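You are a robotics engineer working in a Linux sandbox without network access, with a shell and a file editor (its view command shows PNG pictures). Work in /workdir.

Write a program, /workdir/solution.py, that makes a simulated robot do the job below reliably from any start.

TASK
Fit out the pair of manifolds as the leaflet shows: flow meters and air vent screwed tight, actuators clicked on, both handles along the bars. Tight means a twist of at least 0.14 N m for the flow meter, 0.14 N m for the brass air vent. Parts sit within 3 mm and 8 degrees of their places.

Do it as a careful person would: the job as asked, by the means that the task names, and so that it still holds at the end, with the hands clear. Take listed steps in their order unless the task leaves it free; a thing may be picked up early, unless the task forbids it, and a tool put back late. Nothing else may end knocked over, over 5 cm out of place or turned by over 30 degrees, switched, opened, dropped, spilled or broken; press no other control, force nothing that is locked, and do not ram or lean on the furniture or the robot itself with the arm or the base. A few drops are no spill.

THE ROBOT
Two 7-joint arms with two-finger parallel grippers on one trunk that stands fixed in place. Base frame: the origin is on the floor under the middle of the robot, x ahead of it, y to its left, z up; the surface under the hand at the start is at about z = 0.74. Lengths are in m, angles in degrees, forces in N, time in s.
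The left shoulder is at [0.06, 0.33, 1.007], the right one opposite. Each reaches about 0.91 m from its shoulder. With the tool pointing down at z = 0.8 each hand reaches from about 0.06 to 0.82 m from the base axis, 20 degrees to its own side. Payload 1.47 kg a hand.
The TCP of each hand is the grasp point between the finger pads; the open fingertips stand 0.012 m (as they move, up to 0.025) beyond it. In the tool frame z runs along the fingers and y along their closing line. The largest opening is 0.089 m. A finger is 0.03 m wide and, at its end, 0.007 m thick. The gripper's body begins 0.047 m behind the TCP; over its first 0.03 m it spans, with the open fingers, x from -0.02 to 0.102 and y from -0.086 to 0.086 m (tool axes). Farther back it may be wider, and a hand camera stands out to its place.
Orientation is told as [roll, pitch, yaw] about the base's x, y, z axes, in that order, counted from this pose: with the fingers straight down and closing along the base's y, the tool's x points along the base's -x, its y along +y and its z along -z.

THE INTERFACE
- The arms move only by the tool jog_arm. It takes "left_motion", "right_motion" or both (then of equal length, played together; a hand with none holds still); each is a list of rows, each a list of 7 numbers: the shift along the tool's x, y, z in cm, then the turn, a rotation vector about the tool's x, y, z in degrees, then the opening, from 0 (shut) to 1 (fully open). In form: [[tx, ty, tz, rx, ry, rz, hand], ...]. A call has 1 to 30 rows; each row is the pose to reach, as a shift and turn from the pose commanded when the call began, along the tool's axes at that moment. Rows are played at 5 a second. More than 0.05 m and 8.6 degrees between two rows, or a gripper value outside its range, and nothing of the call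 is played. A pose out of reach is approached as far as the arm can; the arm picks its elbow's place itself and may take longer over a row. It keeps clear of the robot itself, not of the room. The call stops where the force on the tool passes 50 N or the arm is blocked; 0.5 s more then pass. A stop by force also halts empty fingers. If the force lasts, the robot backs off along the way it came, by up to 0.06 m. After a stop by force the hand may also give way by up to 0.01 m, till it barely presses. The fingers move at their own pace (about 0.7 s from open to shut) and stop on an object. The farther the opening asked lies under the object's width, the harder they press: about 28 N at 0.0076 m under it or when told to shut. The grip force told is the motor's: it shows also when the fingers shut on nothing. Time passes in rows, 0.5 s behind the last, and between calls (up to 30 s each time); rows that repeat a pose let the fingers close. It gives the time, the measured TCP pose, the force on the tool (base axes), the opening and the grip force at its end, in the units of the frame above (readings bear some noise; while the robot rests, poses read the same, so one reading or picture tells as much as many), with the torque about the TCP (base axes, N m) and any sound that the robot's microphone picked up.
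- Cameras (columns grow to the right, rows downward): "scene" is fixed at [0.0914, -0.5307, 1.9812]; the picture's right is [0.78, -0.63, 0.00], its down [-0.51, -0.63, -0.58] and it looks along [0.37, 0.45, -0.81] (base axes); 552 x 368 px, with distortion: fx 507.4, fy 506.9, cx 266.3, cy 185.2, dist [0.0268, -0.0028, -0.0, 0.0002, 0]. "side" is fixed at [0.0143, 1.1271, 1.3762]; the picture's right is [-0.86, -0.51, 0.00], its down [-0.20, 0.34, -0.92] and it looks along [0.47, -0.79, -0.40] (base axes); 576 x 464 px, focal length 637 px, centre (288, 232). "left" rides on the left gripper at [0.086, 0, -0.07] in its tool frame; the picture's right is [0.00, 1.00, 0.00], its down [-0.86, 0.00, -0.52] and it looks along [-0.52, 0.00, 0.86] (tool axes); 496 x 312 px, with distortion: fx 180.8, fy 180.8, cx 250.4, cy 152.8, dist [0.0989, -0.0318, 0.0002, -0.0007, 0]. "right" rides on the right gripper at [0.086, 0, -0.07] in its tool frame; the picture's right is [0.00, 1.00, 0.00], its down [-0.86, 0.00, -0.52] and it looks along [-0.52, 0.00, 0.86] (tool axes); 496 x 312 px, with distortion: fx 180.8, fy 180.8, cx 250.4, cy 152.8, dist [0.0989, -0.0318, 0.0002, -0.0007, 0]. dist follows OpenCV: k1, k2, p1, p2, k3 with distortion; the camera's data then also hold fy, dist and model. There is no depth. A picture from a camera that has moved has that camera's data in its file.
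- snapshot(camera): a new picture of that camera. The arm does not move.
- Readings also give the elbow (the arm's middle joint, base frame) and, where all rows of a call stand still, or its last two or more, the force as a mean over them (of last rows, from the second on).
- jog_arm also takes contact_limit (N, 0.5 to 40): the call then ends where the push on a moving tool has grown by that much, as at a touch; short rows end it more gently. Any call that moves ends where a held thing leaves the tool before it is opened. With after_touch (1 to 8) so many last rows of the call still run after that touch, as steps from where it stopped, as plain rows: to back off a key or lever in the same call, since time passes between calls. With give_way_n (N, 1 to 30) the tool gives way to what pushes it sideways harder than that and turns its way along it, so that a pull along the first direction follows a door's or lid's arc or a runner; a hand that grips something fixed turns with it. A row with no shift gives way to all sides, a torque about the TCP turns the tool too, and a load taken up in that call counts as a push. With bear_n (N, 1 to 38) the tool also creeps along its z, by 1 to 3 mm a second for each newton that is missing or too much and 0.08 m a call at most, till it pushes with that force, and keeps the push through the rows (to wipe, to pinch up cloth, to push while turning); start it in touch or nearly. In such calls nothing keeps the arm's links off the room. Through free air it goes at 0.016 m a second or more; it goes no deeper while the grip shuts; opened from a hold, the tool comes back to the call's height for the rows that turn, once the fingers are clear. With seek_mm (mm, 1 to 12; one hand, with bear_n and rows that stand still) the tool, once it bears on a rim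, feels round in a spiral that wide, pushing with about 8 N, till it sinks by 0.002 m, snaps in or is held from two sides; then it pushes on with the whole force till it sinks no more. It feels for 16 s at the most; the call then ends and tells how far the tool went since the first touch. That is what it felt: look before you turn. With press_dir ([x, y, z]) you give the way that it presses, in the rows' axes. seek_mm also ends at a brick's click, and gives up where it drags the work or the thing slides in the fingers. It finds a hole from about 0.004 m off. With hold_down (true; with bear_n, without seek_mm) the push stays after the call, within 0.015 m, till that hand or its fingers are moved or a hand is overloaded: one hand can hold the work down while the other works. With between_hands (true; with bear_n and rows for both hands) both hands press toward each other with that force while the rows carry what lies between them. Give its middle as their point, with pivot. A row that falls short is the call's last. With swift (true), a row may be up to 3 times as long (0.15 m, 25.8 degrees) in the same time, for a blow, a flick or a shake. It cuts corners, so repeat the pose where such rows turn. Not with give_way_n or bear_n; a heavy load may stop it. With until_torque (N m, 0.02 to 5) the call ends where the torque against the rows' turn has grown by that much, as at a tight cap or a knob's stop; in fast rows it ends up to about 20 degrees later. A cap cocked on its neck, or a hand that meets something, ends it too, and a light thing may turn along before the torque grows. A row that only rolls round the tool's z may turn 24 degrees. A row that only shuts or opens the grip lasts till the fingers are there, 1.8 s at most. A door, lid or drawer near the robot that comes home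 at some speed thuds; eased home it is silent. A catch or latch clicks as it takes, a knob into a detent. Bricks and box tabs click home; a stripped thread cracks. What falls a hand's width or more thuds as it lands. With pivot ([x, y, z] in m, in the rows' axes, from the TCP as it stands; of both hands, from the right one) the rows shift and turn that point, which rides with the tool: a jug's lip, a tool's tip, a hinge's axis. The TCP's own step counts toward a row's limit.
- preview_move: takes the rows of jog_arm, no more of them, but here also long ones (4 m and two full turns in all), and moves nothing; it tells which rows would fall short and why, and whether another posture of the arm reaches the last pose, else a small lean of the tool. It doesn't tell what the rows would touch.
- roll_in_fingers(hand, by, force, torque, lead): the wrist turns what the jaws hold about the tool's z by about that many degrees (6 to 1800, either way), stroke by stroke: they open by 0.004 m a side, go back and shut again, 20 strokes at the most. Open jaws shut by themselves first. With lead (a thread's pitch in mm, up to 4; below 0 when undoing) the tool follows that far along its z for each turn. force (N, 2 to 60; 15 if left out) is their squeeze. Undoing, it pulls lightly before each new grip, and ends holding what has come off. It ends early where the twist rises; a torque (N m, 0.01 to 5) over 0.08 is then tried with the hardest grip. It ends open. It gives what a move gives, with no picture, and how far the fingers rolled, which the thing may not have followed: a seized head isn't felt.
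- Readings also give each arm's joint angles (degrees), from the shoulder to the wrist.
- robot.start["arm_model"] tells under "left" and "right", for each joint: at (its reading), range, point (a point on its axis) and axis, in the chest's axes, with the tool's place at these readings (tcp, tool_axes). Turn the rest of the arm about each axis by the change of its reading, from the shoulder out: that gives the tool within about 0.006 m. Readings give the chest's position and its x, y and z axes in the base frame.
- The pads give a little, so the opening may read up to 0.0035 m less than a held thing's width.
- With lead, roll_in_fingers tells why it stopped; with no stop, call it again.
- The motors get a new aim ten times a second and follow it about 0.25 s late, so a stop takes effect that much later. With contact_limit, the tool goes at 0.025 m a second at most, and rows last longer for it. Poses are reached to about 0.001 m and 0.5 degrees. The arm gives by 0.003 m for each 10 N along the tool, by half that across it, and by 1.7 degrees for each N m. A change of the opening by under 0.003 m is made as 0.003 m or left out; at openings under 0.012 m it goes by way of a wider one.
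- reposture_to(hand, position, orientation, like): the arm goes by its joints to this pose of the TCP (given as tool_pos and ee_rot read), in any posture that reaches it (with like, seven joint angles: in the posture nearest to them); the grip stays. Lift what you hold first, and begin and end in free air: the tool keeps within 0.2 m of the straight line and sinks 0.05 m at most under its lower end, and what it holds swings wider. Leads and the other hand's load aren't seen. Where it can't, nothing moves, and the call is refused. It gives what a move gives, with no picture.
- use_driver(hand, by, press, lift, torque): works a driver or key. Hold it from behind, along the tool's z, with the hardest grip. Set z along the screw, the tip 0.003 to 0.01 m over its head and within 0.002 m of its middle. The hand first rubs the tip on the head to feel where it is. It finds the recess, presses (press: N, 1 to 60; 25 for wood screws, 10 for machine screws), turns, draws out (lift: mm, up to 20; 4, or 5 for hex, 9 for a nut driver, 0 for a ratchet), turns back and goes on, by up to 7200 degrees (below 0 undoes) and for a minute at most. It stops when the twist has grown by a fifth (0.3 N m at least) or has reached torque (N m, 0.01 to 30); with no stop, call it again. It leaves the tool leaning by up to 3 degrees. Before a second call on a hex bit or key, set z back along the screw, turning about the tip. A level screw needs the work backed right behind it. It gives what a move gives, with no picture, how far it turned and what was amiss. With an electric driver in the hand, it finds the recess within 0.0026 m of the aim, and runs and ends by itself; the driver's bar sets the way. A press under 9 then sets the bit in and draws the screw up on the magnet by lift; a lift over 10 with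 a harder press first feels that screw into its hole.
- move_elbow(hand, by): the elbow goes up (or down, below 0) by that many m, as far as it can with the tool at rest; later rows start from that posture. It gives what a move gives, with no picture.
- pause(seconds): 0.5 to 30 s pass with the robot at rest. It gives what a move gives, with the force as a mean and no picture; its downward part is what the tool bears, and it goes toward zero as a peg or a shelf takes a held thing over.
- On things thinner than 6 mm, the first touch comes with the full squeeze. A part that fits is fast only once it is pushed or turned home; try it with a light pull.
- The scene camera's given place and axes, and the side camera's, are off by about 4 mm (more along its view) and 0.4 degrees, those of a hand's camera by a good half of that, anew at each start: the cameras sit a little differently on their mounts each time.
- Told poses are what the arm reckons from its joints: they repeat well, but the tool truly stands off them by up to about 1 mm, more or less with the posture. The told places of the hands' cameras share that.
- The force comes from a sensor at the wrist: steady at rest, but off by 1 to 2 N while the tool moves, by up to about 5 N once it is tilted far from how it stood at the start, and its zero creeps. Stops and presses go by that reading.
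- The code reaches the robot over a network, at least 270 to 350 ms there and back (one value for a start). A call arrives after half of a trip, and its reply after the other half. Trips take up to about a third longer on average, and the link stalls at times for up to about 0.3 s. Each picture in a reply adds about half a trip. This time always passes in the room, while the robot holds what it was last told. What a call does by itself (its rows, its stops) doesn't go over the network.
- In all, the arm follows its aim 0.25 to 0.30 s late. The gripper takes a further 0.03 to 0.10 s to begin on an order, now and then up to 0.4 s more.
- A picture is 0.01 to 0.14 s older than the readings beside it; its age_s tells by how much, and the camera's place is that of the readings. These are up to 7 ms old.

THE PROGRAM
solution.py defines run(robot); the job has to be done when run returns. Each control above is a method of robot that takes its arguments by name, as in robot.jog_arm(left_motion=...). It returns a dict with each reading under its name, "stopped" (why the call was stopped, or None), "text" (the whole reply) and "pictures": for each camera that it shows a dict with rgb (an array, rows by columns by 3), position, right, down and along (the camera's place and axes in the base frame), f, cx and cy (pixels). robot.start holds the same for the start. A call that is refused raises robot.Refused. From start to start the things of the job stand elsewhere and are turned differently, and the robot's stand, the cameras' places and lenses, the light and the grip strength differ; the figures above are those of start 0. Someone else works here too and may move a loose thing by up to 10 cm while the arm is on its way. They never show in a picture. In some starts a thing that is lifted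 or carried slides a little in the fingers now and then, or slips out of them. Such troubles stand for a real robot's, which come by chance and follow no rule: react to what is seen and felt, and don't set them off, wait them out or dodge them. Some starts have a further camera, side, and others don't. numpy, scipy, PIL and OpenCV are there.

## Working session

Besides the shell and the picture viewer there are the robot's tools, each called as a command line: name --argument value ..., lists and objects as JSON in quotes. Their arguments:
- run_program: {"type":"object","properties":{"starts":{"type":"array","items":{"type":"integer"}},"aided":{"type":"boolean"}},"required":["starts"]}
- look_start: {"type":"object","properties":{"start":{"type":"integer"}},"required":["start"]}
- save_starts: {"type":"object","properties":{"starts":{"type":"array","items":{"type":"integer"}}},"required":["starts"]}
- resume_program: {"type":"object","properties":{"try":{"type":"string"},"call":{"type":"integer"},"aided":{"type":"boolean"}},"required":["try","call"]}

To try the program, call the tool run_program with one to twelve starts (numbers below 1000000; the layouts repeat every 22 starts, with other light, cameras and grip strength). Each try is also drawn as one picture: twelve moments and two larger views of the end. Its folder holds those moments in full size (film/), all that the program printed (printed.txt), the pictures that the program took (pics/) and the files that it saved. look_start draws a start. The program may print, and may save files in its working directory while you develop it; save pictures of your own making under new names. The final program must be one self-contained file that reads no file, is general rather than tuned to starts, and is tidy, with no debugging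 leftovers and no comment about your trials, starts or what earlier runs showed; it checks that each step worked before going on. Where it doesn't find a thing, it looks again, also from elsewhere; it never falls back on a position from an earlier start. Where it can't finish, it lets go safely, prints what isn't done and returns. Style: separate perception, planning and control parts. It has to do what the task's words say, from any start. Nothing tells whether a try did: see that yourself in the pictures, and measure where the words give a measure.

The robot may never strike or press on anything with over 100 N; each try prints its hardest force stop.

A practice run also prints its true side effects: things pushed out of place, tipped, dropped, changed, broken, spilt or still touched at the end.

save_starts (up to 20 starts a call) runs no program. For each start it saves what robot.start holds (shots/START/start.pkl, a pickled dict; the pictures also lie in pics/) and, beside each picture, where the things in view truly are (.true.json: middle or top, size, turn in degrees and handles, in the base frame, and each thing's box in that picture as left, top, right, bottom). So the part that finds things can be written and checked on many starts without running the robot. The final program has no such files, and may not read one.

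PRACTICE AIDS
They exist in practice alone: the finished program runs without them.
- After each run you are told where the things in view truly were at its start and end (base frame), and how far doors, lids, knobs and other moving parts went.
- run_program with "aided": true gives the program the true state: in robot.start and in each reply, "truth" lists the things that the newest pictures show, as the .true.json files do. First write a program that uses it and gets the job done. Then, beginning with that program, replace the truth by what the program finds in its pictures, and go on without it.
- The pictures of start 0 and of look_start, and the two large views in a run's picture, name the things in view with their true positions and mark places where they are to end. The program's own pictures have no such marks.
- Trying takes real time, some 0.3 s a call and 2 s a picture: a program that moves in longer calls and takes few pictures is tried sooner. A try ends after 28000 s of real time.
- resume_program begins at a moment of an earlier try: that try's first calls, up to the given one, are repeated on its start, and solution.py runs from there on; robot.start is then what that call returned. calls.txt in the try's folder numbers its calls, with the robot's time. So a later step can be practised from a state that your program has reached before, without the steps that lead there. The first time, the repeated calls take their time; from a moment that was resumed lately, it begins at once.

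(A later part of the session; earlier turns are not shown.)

```bash
cd /workdir; cat dev/src/15_models.py dev/src/17_slots.py dev/src/20_view.py
```

```text
OPEN = 0.0887


def tip_reach(opening):
    """How far the fingertips stand beyond the TCP; they swing on a parallel linkage."""
    return float(np.sqrt(0.055 ** 2 - (opening / 2 - 0.0089) ** 2)) - 0.03004


def finger_solids(opening):
    """The fingers and their links in the tool frame."""
    gap, tip, solids = opening / 2 / MM, tip_reach(opening) / MM, []
    knuckle = np.array([gap + 12, tip - 47])
    elbow = np.array([np.interp(gap, (0, 24, 44), (45, 66, 79)), np.interp(gap, (0, 24, 44), (-43, -52, -66))])
    (y, z), length = (knuckle + elbow) / 2, np.linalg.norm(elbow - knuckle) / 2
    for side in (-1, 1):
        solids += [Box((-15.5, 15.5), (side * gap, side * (gap + 7)), (tip - 40, tip), "dark"),
                   Box((-7.5, 7.5), (side * gap, side * (gap + 13.5)), (tip - 40, tip - 8), "dark"),
                   Box((-13, 13), (side * (gap + 3), side * (gap + 18)), (tip - 54, tip - 39), "dark"),
                   Box((-13, 13), (side * (gap / 2 + 6), side * (22 + 0.8 * gap)), (-50, tip - 54), "dark"),
                   Box((-6.5, 6.5), (side * (y - length), side * (y + length + 4)), (z - 7, z + 7), "dark",
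                       roll=side * bearing(elbow - knuckle)),
                   Box((-6.5, 6.5), (side * 45, side * (elbow[0] + 6)), (elbow[1] - 22, elbow[1] + 2), "dark")]
    return solids


CAMERA = Pose(np.array([85.5, 0.0, -70.4]) * MM, turn("y", -31.13) @ turn("z", 90))
PALM = Box((-22, 28), (-50, 50), (-60, -47), "pale")
WRIST = [*(Box((-13.5 + 0.16 * z, 24 - 0.1 * z), (-50.5, 50.5), (z, z + 18), "pale") for z in range(-150, -77, 18)),
         Tube(38, -180, -150, "pale"),
         Tube(50, -300, -180, "pale"),
         Box((-56, -25), (-16, 16), (-118, -82), "dark"),
         Box((30, 90), (-6, 6), (-111, -99), "dark", pitch=-30),
         Box((79.5, 103.5), (-12, 12), (-92.5, -68.5), "dark", pitch=-31)]

FLOW_X, RETURN_X = 50, -50
CIRCUIT_YS = (90, 30, -30, -90)
POCKET_Y, VENT_Y, STEM_Y = -150, -210, 160
BAR_TOPS = {FLOW_X: 92.5, RETURN_X: 67.5}
PORT_TOP, SEAT_TOP, POCKET_HEIGHT, STEM_HEIGHT, BOARD_TOP = 107.0, 90.3, 14.0, 25.3, 12.5


def manifold_solids():
    """The two bars on their board. The origin lies on the table amid the circuits; y runs along the bars."""
    solids = [Box((-94, 94), (-237, 207), (0, BOARD_TOP), "wood")]
    solids += [Tube(4, BOARD_TOP, 14.8, "pale", "t", at=(x, y)) for x in (-82.2, 82.2) for y in (195.5, -225)]
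    for y in (*CIRCUIT_YS, VENT_Y):
        solids += [Tube(13.8, BAR_TOPS[FLOW_X], PORT_TOP, "brass", "tsb", 9.5, (FLOW_X, y)),
                   Tube(9.6, BAR_TOPS[FLOW_X], PORT_TOP - 1.4, None, "i", 8.67, (FLOW_X, y))]
    for y in CIRCUIT_YS:
        solids += [Tube(11.9, 80, SEAT_TOP, "brass", "ts", at=(RETURN_X, y)),
                   Tube(1.86, SEAT_TOP, 95.4, "pale", "t", at=(RETURN_X, y)),
                   Tube(15.8, 74, 78.2, "pale", "t", at=(RETURN_X, y)),
                   Tube(17, 67, 74, "brass", at=(RETURN_X, y))]
    for x, end, colour in ((FLOW_X, -228, "red"), (RETURN_X, -168, "blue")):
        top = BAR_TOPS[x]
        solids += [Box((x - 16, x + 16), (end, 188), (top - 33, top - 0.5), "pale"),
                   Box((x - 13, x + 13), (end - 8, end), (top - 30, top - 3), "brass"),
                   Box((x - 19, x + 19), (104, 117), (top - 36, top + 3), colour),
                   Box((x - 20, x + 20), (178, 194), (top - 35, top + 2), "pale"),
                   *(Box((x - 20, x + 20), (y - 8, y + 8), (BOARD_TOP, top - 33), None) for y in (125, -120)),
                   Tube(11, top - 2, top + 15, "pale", at=(x, STEM_Y)),
                   Box((x - 4.5, x + 4.5), (STEM_Y - 4.5, STEM_Y + 4.5), (top + 15.3, top + STEM_HEIGHT), "brass", "a"),
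                   Tube(9.92, top, top + POCKET_HEIGHT, "brass", "tsib", 4.5, (x, POCKET_Y))]
    return solids


MANIFOLD = manifold_solids()
LEAFLET_STAND = [Box((146, 390), (-254, 223), (72, 90), "wood", "t"),
                 Box((156, 380), (-224, -186), (0, 72), "wood"),
                 Box((156, 380), (155, 193), (0, 72), "wood"),
                 Box((235.7, 241.7), (-226, 196), (73, 379), None, pitch=28)]
RACK_TOP, RACK_HOLE = 22.0, 11.5
NEEDLE = 67.5
RACK = [Box((-125, 125), (-65, 65), (0, RACK_TOP), "wood", "t")]


@dataclass(frozen=True, eq=False)
class Kind:
    """A sort of part. Its frame has the origin at its foot and z along its axis.

    colour is the colour that it is found by, width what the jaws read on it
    and band the heights between which they may take it. rests are the turns
    in which it can lie once it has fallen. It looks the same again after a
    turn by period about its axis; 0 stands for a round part.
    """
    name: str
    count: int
    solids: list
    colour: str
    width: float
    band: tuple
    rests: tuple
    period: float = 0.0
    racked: bool = False

    @cached_property
    def points(self):
        return Body(self.solids, ORIGIN).surface(6 * MM)

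    @cached_property
    def mark(self):
        """The middle of its largest piece in its colour."""
        return max((s for s in self.solids if s.colour == self.colour), key=lambda s: s.half.prod()).pose.at


def thermometer(colour):
    solids = [Tube(3.5, 0, 14, "pale"), Tube(21, 14, 27, colour, "sb"), Tube(17.3, 26, 27.6, "pale", "t")]
    return Kind(f"{colour} thermometer", 1, solids, colour, 42 * MM, (15 * MM, 27 * MM),
                (("y", 39), ("y", 90), ("y", 180)), period=360.0, racked=True)


def handle(colour):
    wings = [Box((side * 8, side * 28), (-3.2, 3.2), (6.5, 21), colour, "a", pitch=-side * 25) for side in (-1, 1)]
    return Kind(f"{colour} handle", 1, [Box((-10, 10), (-10, 10), (0, 16), colour, "a"), *wings],
                colour, 20 * MM, (0, 16 * MM), (("x", 90), ("x", 180), ("y", 30)), period=180.0)


FLOW_METER = Kind("flow meter", 4,
                  [Tube(7.5, 0, 12, "brass"), Tube(14.2, 12, 19.5, "brass"), Tube(12.3, 19.5, 39, "dark", "ts"),
                   Tube(7.85, 39, 66.5, "pale", "ts")],
                  "dark", 24.5 * MM, (22 * MM, 40 * MM), (("y", 93),), racked=True)
VENT = Kind("air vent", 1,
            [Tube(7.5, 0, 12, "brass", "s"), Tube(12, 12, 21, "brass"), Tube(15.7, 21, 56.6, "brass", "tsb"),
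             Tube(10, 56.6, 60, "brass"), Tube(4.9, 60, 67, "dark", "ts")],
            "brass", 31.6 * MM, (24 * MM, 56 * MM), (("y", 90),), racked=True)
RING = Kind("lock ring", 4, [Tube(16.6, 0, 14.5, "red", "tsbi", 12.6)], "red", 32.8 * MM, (0, 15 * MM), (("y", 90),))
ACTUATOR = Kind("actuator", 4,
                [Tube(18, 0, 17.2, None), Tube(21, 17.2, 47.8, "pale", "sb"), Tube(19, 47.8, 51, "pale"),
                 Tube(11, 48, 52.2, "blue", "t")],
                "blue", 41.5 * MM, (19 * MM, 47 * MM), (("y", 90), ("y", 180)))
BLUE_THERMOMETER, RED_THERMOMETER = thermometer("blue"), thermometer("red")
BLUE_HANDLE, RED_HANDLE = handle("blue"), handle("red")
KINDS = (FLOW_METER, VENT, RING, ACTUATOR, BLUE_THERMOMETER, RED_THERMOMETER, BLUE_HANDLE, RED_HANDLE)



@dataclass(eq=False)
class Slot:
    """The place of one part on the manifold.

    place is the part's final pose in the manifold's frame. The heights count
    from there: at top its foot clears all that it has to pass over, at mouth
    it enters the close fit and at rest it stops, until it is fastened.
    """
    name: str
    kind: Kind
    place: Pose
    top: float
    mouth: float
    rest: float = 0.0
    fastening: str = None
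    base: "Slot" = None
    part: "Part" = None
    done: bool = False


def leaflet():
    """The slots in the order of the leaflet's steps."""
    def slot(name, kind, x, y, final, top, mouth, rest, yaw=0, **more):
        heights = ((height - final) * MM for height in (top, mouth, rest))
        return Slot(name, kind, Pose.upright(x * MM, y * MM, final * MM, yaw), *heights, **more)

    def port(name, kind, y):
        return slot(name, kind, FLOW_X, y, 94.7, PORT_TOP, PORT_TOP, 101.0, fastening="thread")

    def sunk(kind, x, y, height, depth, yaw):
        mouth = BAR_TOPS[x] + height
        return slot(kind.name, kind, x, y, mouth - depth, mouth, mouth, mouth - depth, yaw)

    circuits = list(enumerate(CIRCUIT_YS, 1))
    meters = {n: port(f"flow meter {n}", FLOW_METER, y) for n, y in circuits}
    return [*meters.values(),
            port("air vent", VENT, VENT_Y),
            *(slot(f"lock ring {n}", RING, FLOW_X, y, 115.0, 163.7, 134.7, 115.0, base=meters[n])
              for n, y in circuits[::-1]),
            *(slot(f"actuator {n}", ACTUATOR, RETURN_X, y, 83.0, 95.4, SEAT_TOP, 84.5, fastening="click")
              for n, y in circuits[::-1]),
            sunk(BLUE_THERMOMETER, RETURN_X, POCKET_Y, POCKET_HEIGHT, 12.5, 0),
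            sunk(RED_THERMOMETER, FLOW_X, POCKET_Y, POCKET_HEIGHT, 12.5, 0),
            sunk(BLUE_HANDLE, RETURN_X, STEM_Y, STEM_HEIGHT, 9.8, 90),
            sunk(RED_HANDLE, FLOW_X, STEM_Y, STEM_HEIGHT, 9.8, 90)]

# ======================================================================
# Perception
# ======================================================================

WORK_AREA = np.array([[0.30, -0.62], [1.00, 0.72]])
SIGHT = 0.42
HAND_MARGIN = 2 * MM


@dataclass
class Calibration:
    """What has been learnt about one hand's camera.

    mount corrects its told place: a shift along its own axes, then a rotation
    vector in degrees. table is the colour in which it shows the table.
    """
    mount: np.ndarray = field(default_factory=lambda: np.zeros(6))
    table: np.ndarray = None


def ramp(values, low, high):
    return np.clip((values - low) / (high - low), 0, 1)


def colour_maps(image, table):
    """For each colour, how well each pixel fits it, from 0 to 1."""
    tones = np.log(cv2.GaussianBlur(image, (0, 0), 0.6) / table.astype(np.float32) + 0.06)
    red, blue, light = tones[..., 0] - tones[..., 1], tones[..., 2] - tones[..., 1], tones.mean(-1)
    warm = red - blue
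    grey = ramp(warm, 0.45, 0.3) * ramp(warm, -0.25, -0.12)
    return {"red": ramp(red, 0.3, 0.6) * ramp(red + blue, -0.05, 0.15),
            "blue": ramp(warm, -0.06, -0.26) * ramp(blue, 0.03, 0.13),
            "brass": ramp(blue, -0.44, -0.6) * ramp(red + blue, 0.0, -0.2),
            "wood": ramp(blue, -0.15, -0.25) * ramp(blue, -0.6, -0.46) * ramp(red, 0.42, 0.32),
            "pale": grey * np.maximum(ramp(warm, 0.02, 0.08) * ramp(light, -1.0, -0.6), ramp(light, 0.15, 0.4)),
            "dark": ramp(light, -0.3, -0.7) * ramp(warm, 0.72, 0.52) * ramp(warm, -0.15, 0.0),
            "table": ramp(np.abs(warm), 0.16, 0.07) * ramp(light, 0.5, 0.3)}


@lru_cache(maxsize=4)
def pixel_rays(shape, focal, centre, lens):
    """The ray of every pixel in the camera's axes, scaled to a depth of 1."""
    matrix = np.array([[focal[0], 0, centre[0]], [0, focal[1], centre[1]], [0, 0, 1]])
    pixels = np.indices(shape)[::-1].transpose(1, 2, 0).reshape(-1, 1, 2).astype(float)
    flat = cv2.undistortPointsIter(pixels, matrix, np.array(lens), None, None, (3, 20, 1e-6))
    return np.dstack([flat.reshape(*shape, 2), np.ones(shape)]).astype(np.float32)


class View:
    """One picture of a hand's camera, with the pose of that hand."""

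    def __init__(self, picture, opening, calibration):
        self.image = picture["rgb"].astype(np.float32)
        u, _, vt = np.linalg.svd(np.array([picture[k] for k in ("right", "down", "along")], float).T)
        self.told = Pose(np.array(picture["position"], float), u @ vt)
        self.focal = np.array([picture["f"], picture.get("fy", picture["f"])])
        self.centre = np.array([picture["cx"], picture["cy"]])
        self.lens = np.array(picture.get("dist", np.zeros(5)), float)
        self.tool, self.calibration = self.told @ CAMERA.inverse(), calibration
        self.hand = Body([*finger_solids(opening), PALM], self.tool)

    @cached_property
    def colours(self):
        return colour_maps(self.image, self.calibration.table)

    def camera(self, mount=None):
        mount = self.calibration.mount if mount is None else mount
        return self.told @ Pose(mount[:3], turn_about(mount[3:]))

    @property
    def eye(self):
        return self.camera().at

    def project(self, points, mount=None):
        local = self.camera(mount).local(points)
        depth = np.maximum(local[..., 2], 1e-4)
        x, y = local[..., 0] / depth, local[..., 1] / depth
        k1, k2, p1, p2, k3 = self.lens
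        r2 = np.minimum(x * x + y * y, 2.8)
        gain = 1 + r2 * (k1 + r2 * (k2 + r2 * k3))
        warped = np.stack([x * gain + 2 * p1 * x * y + p2 * (r2 + 2 * x * x),
                           y * gain + p1 * (r2 + 2 * y * y) + 2 * p2 * x * y], -1)
        return warped * self.focal + self.centre

    def rays(self):
        local = pixel_rays(self.image.shape[:2], tuple(self.focal), tuple(self.centre), tuple(self.lens))
        return local @ self.camera().axes.T.astype(np.float32)

    def inside(self, pixels, margin=2):
        rows, columns = self.image.shape[:2]
        return ((pixels >= margin) & (pixels <= np.array([columns, rows]) - 1 - margin)).all(-1)

    def sees(self, points, others=()):
        """Which points lie in the picture, hidden by neither the hand nor the other bodies."""
        seen = self.inside(self.project(points))
        for body in (self.hand, *others):
            seen &= ~body.hides(self.eye, points, 1 * MM)
        return seen

    def pixel_size(self, point):
        return float(np.linalg.norm(point - self.eye) / self.focal[0])


def sample(image, pixels, method=cv2.INTER_CUBIC):
    """Interpolated values of an image at an array of pixels."""
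    flat = pixels.reshape(-1, 2).astype(np.float32)
    padded = np.vstack([flat, np.zeros((256 - len(flat) % 256, 2), np.float32)]).reshape(-1, 256, 2)
    values = cv2.remap(image, padded[..., 0], padded[..., 1], method, borderMode=cv2.BORDER_REPLICATE)
    return values.reshape(-1, *image.shape[2:])[:len(flat)].reshape(*pixels.shape[:-1], *image.shape[2:])


@dataclass
class Edges:
    """Outline points of a body and where a picture shows an edge across each."""
    view: View
    points: np.ndarray
    normals: np.ndarray
    found: np.ndarray
    weights: np.ndarray

    def misses(self, pose, mount=None):
        """Distances in pixels between the outline at this pose and the edges."""
        return ((self.view.project(pose.apply(self.points), mount) - self.found) * self.normals).sum(1)


CONTRAST = np.array([[0.33, 0.5, 0.17], [0.9, -0.9, 0.0], [0.45, 0.45, -0.9]], np.float32).T


def find_edges(view, body, reach, others=()):
    """Look for the strongest edge within reach pixels of each visible outline point."""
    step = max(1.2 * MM, 2.5 * view.pixel_size(body.pose.at))
    points, tangents = body.outline(view.eye, step)
    seen = view.sees(body.pose.apply(points), others)
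    points, tangents = points[seen], tangents[seen]
    pixels = view.project(body.pose.apply(points))
    along = view.project(body.pose.apply(points + 1e-4 * tangents)) - pixels
    along /= np.linalg.norm(along, axis=1, keepdims=True) + 1e-12
    normals = along[:, ::-1] * [1, -1]
    if not len(points):
        return Edges(view, points, normals, pixels, np.zeros(0))
    offsets = np.arange(-reach - 0.75, reach + 0.76, 0.25)
    line = pixels[:, None] + offsets[:, None] * normals[:, None]
    profile = np.mean([sample(view.image, line + shift * along[:, None]) for shift in (-0.8, 0, 0.8)], 0) @ CONTRAST
    slope = np.linalg.norm(profile[:, 4:] - profile[:, :-4], axis=2)
    offsets = offsets[2:-2]
    peaks = np.where((slope[:, 1:-1] >= slope[:, :-2]) & (slope[:, 1:-1] >= slope[:, 2:]), slope[:, 1:-1], 0)
    best = (peaks * np.exp(-0.5 * (offsets[1:-1] / reach) ** 2)).argmax(1)
    row = np.arange(len(best))
    before, top, after = (slope[row, best + k] for k in range(3))
    offset = offsets[best + 1] + 0.125 * np.clip((after - before) / (2 * top - before - after + 1e-6), -1, 1)
    weights = np.clip((peaks[row, best] - 3) / 12, 0, 1)
    return Edges(view, points, normals, pixels + offset[:, None] * normals, weights)


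def soften(misses, scale=0.5):
    """Residuals whose squares grow only slowly for outliers."""
    return np.sign(misses) * np.sqrt(np.log1p((misses / scale) ** 2))


def refine(views, body, frame, slack, others=(), reaches=(3, 2, 1.5)):
    """Move a body until its outlines lie on the views' edges.

    slack is the doubt in its pose: millimetres along and degrees about the
    axes of frame. Returns the pose and the share of the outline points that fit.
    """
    def posed(values):
        change = values * slack
        return body.pose.spun(turn_about(frame.axes @ change[3:]), frame.at).moved(frame.axes @ change[:3] * MM)

    values = np.zeros(6)
    for reach in reaches:
        found = [find_edges(view, Body(body.solids, posed(values)), reach, others) for view in views]
        values = least_squares(
            lambda v: np.concatenate([0.7 * e.weights * soften(e.misses(posed(v)), reach / 3) for e in found] + [v]),
            values, max_nfev=8).x
    pose = posed(values)
    fits = np.concatenate([(np.abs(e.misses(pose)) < 0.8) & (e.weights > 0.2) for e in found])
    return pose, fits.sum() / max(len(fits), 10)
```

```bash
cd /workdir; cat dev/src/25_manifold.py dev/src/30_sketch.py dev/src/35_scene.py dev/src/38_closeups.py
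```

```text
MOUNT_UNITS = np.array([MM, MM, MM, 1, 1, 1])


def table_colour(views):
    """The commonest colour of the work area, which is the table's."""
    points = np.stack(np.meshgrid(*np.linspace(*WORK_AREA, 90).T, [TABLE_Z]), -1).reshape(-1, 3)
    colours = np.vstack([sample(view.image, view.project(points[view.sees(points)])) for view in views])
    tones = np.log(np.maximum(colours, 1))
    centre = np.median(tones, axis=0)
    for _ in range(5):
        off = tones - centre
        near = (np.abs(off.mean(1)) < 0.3) & (np.ptp(off, axis=1) < 0.2)
        centre = np.median(tones[near], axis=0) if near.any() else centre
    return np.exp(centre)


def manifold_marks():
    """Groups of points on the manifold: their colour, height, places and weight."""
    def around(x, ys, radius):
        return np.vstack([[x, y] + circle(radius, 0, radius)[:, :2] for y in ys])

    gaps = (60, 0, -60, -120)
    return [("brass", PORT_TOP, around(FLOW_X, (*CIRCUIT_YS, VENT_Y), 11), 1.0),
            ("brass", SEAT_TOP, around(RETURN_X, CIRCUIT_YS, 7), 1.0),
            ("pale", BAR_TOPS[FLOW_X], around(FLOW_X, gaps, 6), 0.5),
            ("pale", BAR_TOPS[RETURN_X], around(RETURN_X, gaps, 6), 0.5),
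            ("red", BAR_TOPS[FLOW_X] + 3, around(FLOW_X, [111], 4), 0.5),
            ("blue", BAR_TOPS[RETURN_X] + 3, around(RETURN_X, [111], 4), 0.5)]


def spot_manifold(view):
    """The pose at which the manifold's colours fit a view best, and how well, from 0 to 1."""
    step, margin = 3 * MM, 85
    xs, ys = (np.arange(low - margin * step, high + margin * step, step) for low, high in ((0.45, 0.85), (-0.3, 0.3)))
    grid = np.stack(np.meshgrid(xs, ys, indexing="ij"), -1)
    marks, maps = manifold_marks(), []
    for colour, height, _, _ in marks:
        pixels = view.project(np.dstack([grid, np.full(grid.shape[:2], TABLE_Z + height * MM)]))
        maps.append(cv2.blur(sample(view.colours[colour], pixels) * view.inside(pixels), (3, 3)))
    best = (-1.0, None)
    for yaw in np.arange(-30, 30.1, 1.5):
        score = 0
        for (_, _, places, weight), evidence in zip(marks, maps):
            for i, j in np.round(places * MM @ turn("z", yaw)[:2, :2].T / step).astype(int):
                score = score + weight / len(places) * evidence[margin + i:i - margin, margin + j:j - margin]
        i, j = np.unravel_index(score.argmax(), score.shape)
        if score[i, j] > best[0]:
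            best = (score[i, j], Pose.upright(xs[margin + i], ys[margin + j], TABLE_Z, yaw))
    return best[1], best[0] / sum(mark[3] for mark in marks)


def shifted(pose, change):
    """A pose after a shift in millimetres and a turn about the vertical."""
    return Pose(pose.at + change[:3] * MM, turn("z", change[3]) @ pose.axes)


def calibrate(views, pose):
    """Fit the manifold's pose and the cameras' mounts together to its outlines in several views.

    Returns the pose and the share of the outline points that found their edge.
    """
    calibrations = list({id(view.calibration): view.calibration for view in views}.values())
    slot = {id(calibration): 3 + 6 * k for k, calibration in enumerate(calibrations)}
    spread = np.tile([3, 3, 3, 0.3, 0.3, 0.3], len(calibrations))
    start, values = pose, np.r_[0, 0, 0, np.concatenate([c.mount / MOUNT_UNITS for c in calibrations])]

    def misses(values, edges):
        at = slot[id(edges.view.calibration)]
        return edges.misses(shifted(start, np.insert(values[:3], 2, 0)), values[at:at + 6] * MOUNT_UNITS)

    for reach in (7, 6, 5, 4, 3, 2.5, 2, 1.5):
        found = [find_edges(view, Body(MANIFOLD, pose), reach) for view in views]
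        values = least_squares(
            lambda v: np.concatenate([0.2 * e.weights * soften(misses(v, e), reach / 3) for e in found] + [v[3:] / spread]),
            values, max_nfev=6).x
        pose = shifted(start, np.insert(values[:3], 2, 0))
        for calibration in calibrations:
            calibration.mount = values[slot[id(calibration)]:][:6] * MOUNT_UNITS
    return pose, float(np.concatenate([(np.abs(misses(values, e)) < 0.8) * (e.weights > 0.2) for e in found]).mean())


@dataclass
class Match:
    """How a body at a pose bears out in a picture.

    gain is the area, in square millimetres, that it explains better than the
    known things do, and novelty that area's share of the whole. Of its pieces
    in its own colour, shown is the share that nothing hides and agreement the
    share that has the colour. spill is how much of that colour lies round it.
    """
    pose: Pose
    gain: float = 0.0
    novelty: float = 0.0
    shown: float = 0.0
    agreement: float = 0.0
    spill: float = 0.0


def widen(image, pixels):
    return cv2.dilate(image.astype(np.float32), np.ones((2 * pixels + 1, 2 * pixels + 1)))


class Sketch:
    """What a view ought to show: for each pixel, the nearest known surface and how well its colour fits."""

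    def __init__(self, view, bodies):
        self.view, self.eye, self.rays = view, view.eye, view.rays()
        self.depth = (TABLE_Z - self.eye[2]) / np.minimum(self.rays[..., 2], -1e-3)
        ground = self.eye[:2] + self.rays[..., :2] * self.depth[..., None]
        in_area = ((ground > WORK_AREA[0]) & (ground < WORK_AREA[1])).all(-1)
        self.fit = np.where(in_area, view.colours["table"], 1).astype(np.float32)
        for body in bodies:
            self.add(body)
        self.add(view.hand, HAND_MARGIN, coloured=False)

    def cast(self, body, grow=0.0):
        """The window round a body, and in it the depth and the number of the solid seen."""
        corners, size = body.corners(), np.array(self.depth.shape[::-1])
        ahead = self.view.camera().local(corners)[:, 2] > 0.005
        low, high = np.zeros(2, int), size * ahead.any()
        if ahead.all():
            pixels = self.view.project(corners)
            margin = 4 + 0.05 * np.ptp(pixels, axis=0).max()
            low, high = (np.clip(limit, 0, size).astype(int) for limit in (pixels.min(0) - margin, pixels.max(0) + margin))
        window = np.s_[low[1]:high[1], low[0]:high[0]]
        rays = self.rays[window]
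        hits = body.hits(self.eye, rays.reshape(-1, 3), grow).reshape(len(body.solids), *rays.shape[:2])
        return window, hits.min(0), hits.argmin(0)

    def add(self, body, grow=0.0, coloured=True):
        for piece in body.pieces():
            window, depth, _ = self.cast(piece, grow)
            nearer, colour = depth < self.depth[window], piece.solids[0].colour
            self.depth[window][nearer] = depth[nearer]
            self.fit[window][nearer] = self.view.colours[colour][window][nearer] if colour and coloured else 1

    def on_level(self, pixel, z):
        """Where a pixel's ray meets the level z."""
        ray = sample(self.rays, np.array([pixel]))[0]
        return self.eye + ray * (z - self.eye[2]) / min(ray[2], -1e-3)

    def judge(self, kind, pose):
        middle, colours = pose.apply(kind.mark), self.view.colours
        window, depth, number = self.cast(Body(kind.solids, pose))
        covered, shown = np.isfinite(depth), depth < self.depth[window]
        if not shown.any():
            return Match(pose)
        evidence, counted, own = np.zeros(depth.shape), np.zeros_like(shown), np.zeros_like(shown)
        for k, solid in enumerate(kind.solids):
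            if solid.colour:
                mask = covered & (number == k)
                evidence[mask] = colours[solid.colour][window][mask]
                counted |= mask & shown
                own |= mask & (solid.colour == kind.colour)
        profit = (1.3 * evidence - self.fit[window] - 0.3)[counted]
        halo = widen(covered, 4) > widen(covered, 1)
        framed = self.view.inside(self.view.project(pose.apply(kind.points))).mean()
        return Match(pose, gain=profit.sum() * (self.view.pixel_size(middle) / MM) ** 2,
                     novelty=profit.sum() / max(counted.sum(), 1),
                     shown=framed * (own & shown).sum() / max(own.sum(), 1),
                     agreement=widen(colours[kind.colour][window], 1)[own & shown].sum() / max((own & shown).sum(), 1),
                     spill=(colours[kind.colour] * (self.fit < 1))[window][halo].sum() / max(halo.sum(), 1))

    def slide(self, kind, pose, reach):
        """The pose, within reach of this one and on its level, at which a part explains most."""
        middle = pose.apply(kind.mark)
        (rows, columns), depth, number = self.cast(Body(kind.solids, pose))
        if not np.isfinite(depth).any():
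            return pose
        pad = int(np.ceil(reach / self.view.pixel_size(middle)))
        window = np.s_[max(rows.start - pad, 0):rows.stop + pad, max(columns.start - pad, 0):columns.stop + pad]
        free = self.depth[window] > np.median(depth[np.isfinite(depth)]) - 15 * MM
        gains = 0
        for k, solid in enumerate(kind.solids):
            if solid.colour:
                profit = (1.3 * self.view.colours[solid.colour][window] - self.fit[window] - 0.3) * free
                template = np.isfinite(depth) & (number == k)
                gains = gains + cv2.matchTemplate(profit.astype(np.float32), template.astype(np.float32), cv2.TM_CCORR)
        row, column = np.unravel_index(gains.argmax(), gains.shape)
        shift = np.array([window[1].start + column - columns.start, window[0].start + row - rows.start])
        return pose.moved(self.on_level(self.view.project(middle) + shift, middle[2]) - middle)

    def blobs(self, colour):
        """The middles of the patches of a colour that nothing known explains, the largest first."""
        mask = ((self.view.colours[colour] > 0.5) & (self.fit < 0.5)).astype(np.uint8)
        mask = cv2.morphologyEx(mask, cv2.MORPH_OPEN, np.ones((2, 2), np.uint8))
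        _, _, stats, middles = cv2.connectedComponentsWithStats(mask)
        depths = sample(self.depth.astype(np.float32), middles[1:], cv2.INTER_NEAREST)
        areas = stats[1:, cv2.CC_STAT_AREA] * (depths / self.view.focal[0] / MM) ** 2
        return [middles[1 + k] for k in np.argsort(-areas)[:10] if areas[k] > 60 and stats[1 + k, cv2.CC_STAT_AREA] > 10]


def spot_rack(view, bodies):
    """The pose of the wooden rack, if the view shows the whole of it."""
    sketch, level = Sketch(view, bodies), TABLE_Z + RACK_TOP * MM
    low = sketch.eye[2] + sketch.rays[..., 2] * sketch.depth < TABLE_Z + MM
    mask = (low & (view.colours["wood"] > 0.5) & (sketch.fit < 0.5)).astype(np.uint8)
    count, labels, stats, _ = cv2.connectedComponentsWithStats(cv2.morphologyEx(mask, cv2.MORPH_OPEN, np.ones((5, 5))))
    for label in 1 + np.argsort(-stats[1:, cv2.CC_STAT_AREA])[:3]:
        rays = sketch.rays[labels == label]
        places = sketch.eye[:2] + rays[:, :2] * (level - sketch.eye[2]) / rays[:, 2:]
        (x, y), size, yaw = cv2.minAreaRect((places / MM).astype(np.float32))
        if np.abs(np.sort(size)[::-1] - 2 * RACK[0].half[:2] / MM).max() < 25:
            pose = Pose.upright(x * MM, y * MM, TABLE_Z, yaw + 90 * (size[1] > size[0]))
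            return refine([view], Body(RACK, pose), pose, (8, 8, 0.1, 0.01, 0.01, 4), bodies, (5, 4, 3, 2))[0]
    return None



@dataclass(eq=False)
class Part:
    """A part and its pose. range is how near the camera was that last measured it."""
    kind: Kind
    pose: Pose
    range: float = np.inf
    seen: int = 0

    @property
    def body(self):
        return Body(self.kind.solids, self.pose)

    @property
    def middle(self):
        return self.pose.apply(self.kind.mark)


class Scene:
    """All that is known of where things are."""

    def __init__(self, manifold):
        self.manifold, self.rack = manifold, None
        self.loose, self.fitted = [], []
        self.looks = 0

    def furniture(self):
        bodies = [Body(MANIFOLD, self.manifold), Body(LEAFLET_STAND, self.manifold)]
        return bodies + ([Body(RACK, self.rack)] if self.rack else [])

    def bodies(self, without=None):
        return self.furniture() + [part.body for part in self.fitted + self.loose if part is not without]

    def missing(self, kind):
        return kind.count - sum(part.kind is kind for part in self.fitted + self.loose)

    def supports(self):
        """The level tops that a part can rest on besides the table."""
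        board, shelf = Body(MANIFOLD[:1], self.manifold), Body(LEAFLET_STAND[:1], self.manifold)
        return [board, shelf] + ([Body(RACK, self.rack)] if self.rack else [])

    def levels(self, place):
        """The heights at which a thing can rest at a place."""
        levels = [TABLE_Z]
        for support in self.supports():
            low, high = support.corners()[:, 2].min(), support.corners()[:, 2].max()
            if support.distance(np.array([place[0], place[1], high])) < MM:
                levels = levels * int(low > TABLE_Z + 0.02) + [high]
        return levels

    def update(self, view):
        """Check the loose parts against a view, drop those that are gone and add those that are new."""
        self.looks += 1
        if self.rack is None:
            self.rack = spot_rack(view, self.furniture())
        sketch = Sketch(view, self.furniture() + [part.body for part in self.fitted])
        for part in sorted(self.loose, key=lambda part: np.linalg.norm(part.middle - view.eye)):
            if self.follow(part, sketch):
                sketch.add(part.body)
            else:
                self.loose.remove(part)
        for colour in ("blue", "red", "dark", "brass") * 2:
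            for pixel in sketch.blobs(colour):
                self.discover(sketch, colour, pixel)

    def follow(self, part, sketch):
        """Measure a known part anew where the view allows it. False if the view shows that it is gone."""
        reach = np.linalg.norm(part.middle - sketch.eye)
        match = sketch.judge(part.kind, part.pose)
        if reach > SIGHT or match.shown < 0.6:
            return True
        slid = sketch.judge(part.kind, sketch.slide(part.kind, part.pose, 8 * MM))
        if np.linalg.norm(slid.pose.at - part.pose.at) > 3 * MM and slid.novelty > match.novelty + 0.15:
            match, part.range = slid, np.inf
        if match.agreement < 0.4 or match.novelty < 0.05:
            return False
        part.seen = self.looks
        if reach < 1.15 * part.range and match.shown > 0.8:
            _, rival = self.explain(sketch, part.kind.colour, sketch.view.project(part.middle))
            if rival.gain > 1.25 * match.gain and rival.novelty > match.novelty and rival.shown > 0.7:
                return False
            self.measure(part, match.pose, sketch.view)
        return True

    def measure(self, part, pose, view):
        """Refine the place and the turn of a resting part. Returns the share of its outline that fits."""
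        slack = (4, 4, 0.1, 0.1, 0.1, 8 if part.kind.period == 180 or pose.tilt > 10 else 0.1)
        frame = Pose(pose.apply(part.kind.mark))
        part.pose, share = refine([view], Body(part.kind.solids, pose), frame, slack, self.bodies(part))
        part.range = np.linalg.norm(part.middle - view.eye)
        if part.kind.period == 360 and pose.tilt < 60:
            part.pose = read_dial(view, part)
        return share

    def explain(self, sketch, colour, pixel):
        """The kind of standing part, and its match, that best explains a colour at a pixel."""
        options = [(kind, match) for kind in KINDS if kind.colour == colour for match in self.standing(sketch, kind, pixel)]
        return max(options, key=lambda option: option[1].gain, default=(None, Match(ORIGIN)))

    def discover(self, sketch, colour, pixel):
        """Add the standing part that makes a patch of colour, if one does."""
        kind, match = self.explain(sketch, colour, pixel)
        if match.shown < 0.7 or match.agreement < 0.45 or match.novelty < 0.12 or match.spill > 0.25:
            return
        part = Part(kind, match.pose, seen=self.looks)
        if self.measure(part, match.pose, sketch.view) < 0.45:
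            return
        if self.missing(kind) <= 0:
            unseen = [other for other in self.loose if other.kind is kind and other.seen < self.looks]
            if not unseen:
                return
            self.loose.remove(min(unseen, key=lambda other: np.linalg.norm(other.pose.at - part.pose.at)))
        self.loose.append(part)
        sketch.add(part.body)

    def standing(self, sketch, kind, pixel):
        """The ways in which a part may stand on the table or in the rack so as to show at a pixel."""
        options = [(TABLE_Z, 0.0)] + [(TABLE_Z + RACK_TOP * MM, RACK_HOLE * MM)] * kind.racked
        for level, sunk in options:
            middle = sketch.on_level(pixel, level - sunk + kind.mark[2])
            if np.linalg.norm(middle - sketch.eye) > SIGHT:
                continue
            for yaw in range(0, 180, 15) if kind.period == 180 else (0,):
                pose = Pose.upright(middle[0], middle[1], level - sunk, yaw)
                pose = sketch.slide(kind, sketch.slide(kind, pose, 20 * MM), 5 * MM)
                if np.isclose(self.levels(pose.at), level, atol=2 * MM).any():
                    yield sketch.judge(kind, pose)


def read_dial(view, part):
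    """A thermometer's pose, turned about its axis so that x points to the top of its dial."""
    angles = np.arange(0, 360, 3)
    spokes = np.array([turn("z", angle)[:, 0] for angle in angles])[:, None] * np.arange(3, 10)[:, None] * MM
    shades = sample(view.image, view.project(part.pose.apply(spokes + [0, 0, 27.6 * MM]))).mean(1)
    other = 0 if part.kind.colour == "blue" else 2
    darkness = -cv2.GaussianBlur(np.tile(shades[:, [1, other]].mean(1), 3)[None], (0, 0), 1.5)[0, len(angles):-len(angles)]
    return part.pose @ Pose.upright(0, 0, 0, angles[darkness.argmax()] - NEEDLE)



def sight_standing(view, part, others):
    """The pose of a part that stands between the fingers, and the share of its outline that fits."""
    slack = (2, 2, 0.1, 0.3, 0.3, 4 if part.kind.period == 180 else 0.01)
    return refine([view], part.body, Pose(part.middle), slack, others, (4, 3, 2, 1.5))


def sight_held(view, kind, held, others):
    """A part's pose in the tool frame, and the share of its outline that fits."""
    pose = view.tool @ held
    frame = Pose(pose.apply([0, 0, np.mean(kind.band)]), view.tool.axes)
    pose, share = refine([view], Body(kind.solids, pose), frame, (1, 0.1, 1, 0.01, 1, 0.01), others, (4, 3, 2, 1.5))
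    return view.tool.inverse() @ pose, share


def sight_slot(view, scene, slot, others):
    """The manifold's pose as the outlines round one slot show it, and the share of them that fit."""
    near = [s for s in MANIFOLD if np.linalg.norm(s.pose.at[:2] - slot.place.at[:2]) < 75 * MM and s.edges]
    hiding = [Body([s for s in MANIFOLD if s not in near], scene.manifold), *others]
    frame = scene.manifold @ slot.place
    return refine([view], Body(near, scene.manifold), frame, (1, 1, 0.1, 0.01, 0.01, 0.1), hiding)


def sight_fitted(view, part, others):
    """How far a part stands above the pose at which it is expected; None if it is not there."""
    if Sketch(view, others).judge(part.kind, part.pose).agreement < 0.4:
        return None
    slack = (0.3, 0.3, 4, 0.01, 0.01, 0.01)
    pose, share = refine([view], part.body, Pose(part.middle), slack, others, (6, 4, 3, 2, 1.5))
    return pose.at[2] - part.pose.at[2] if share > 0.3 else None
```

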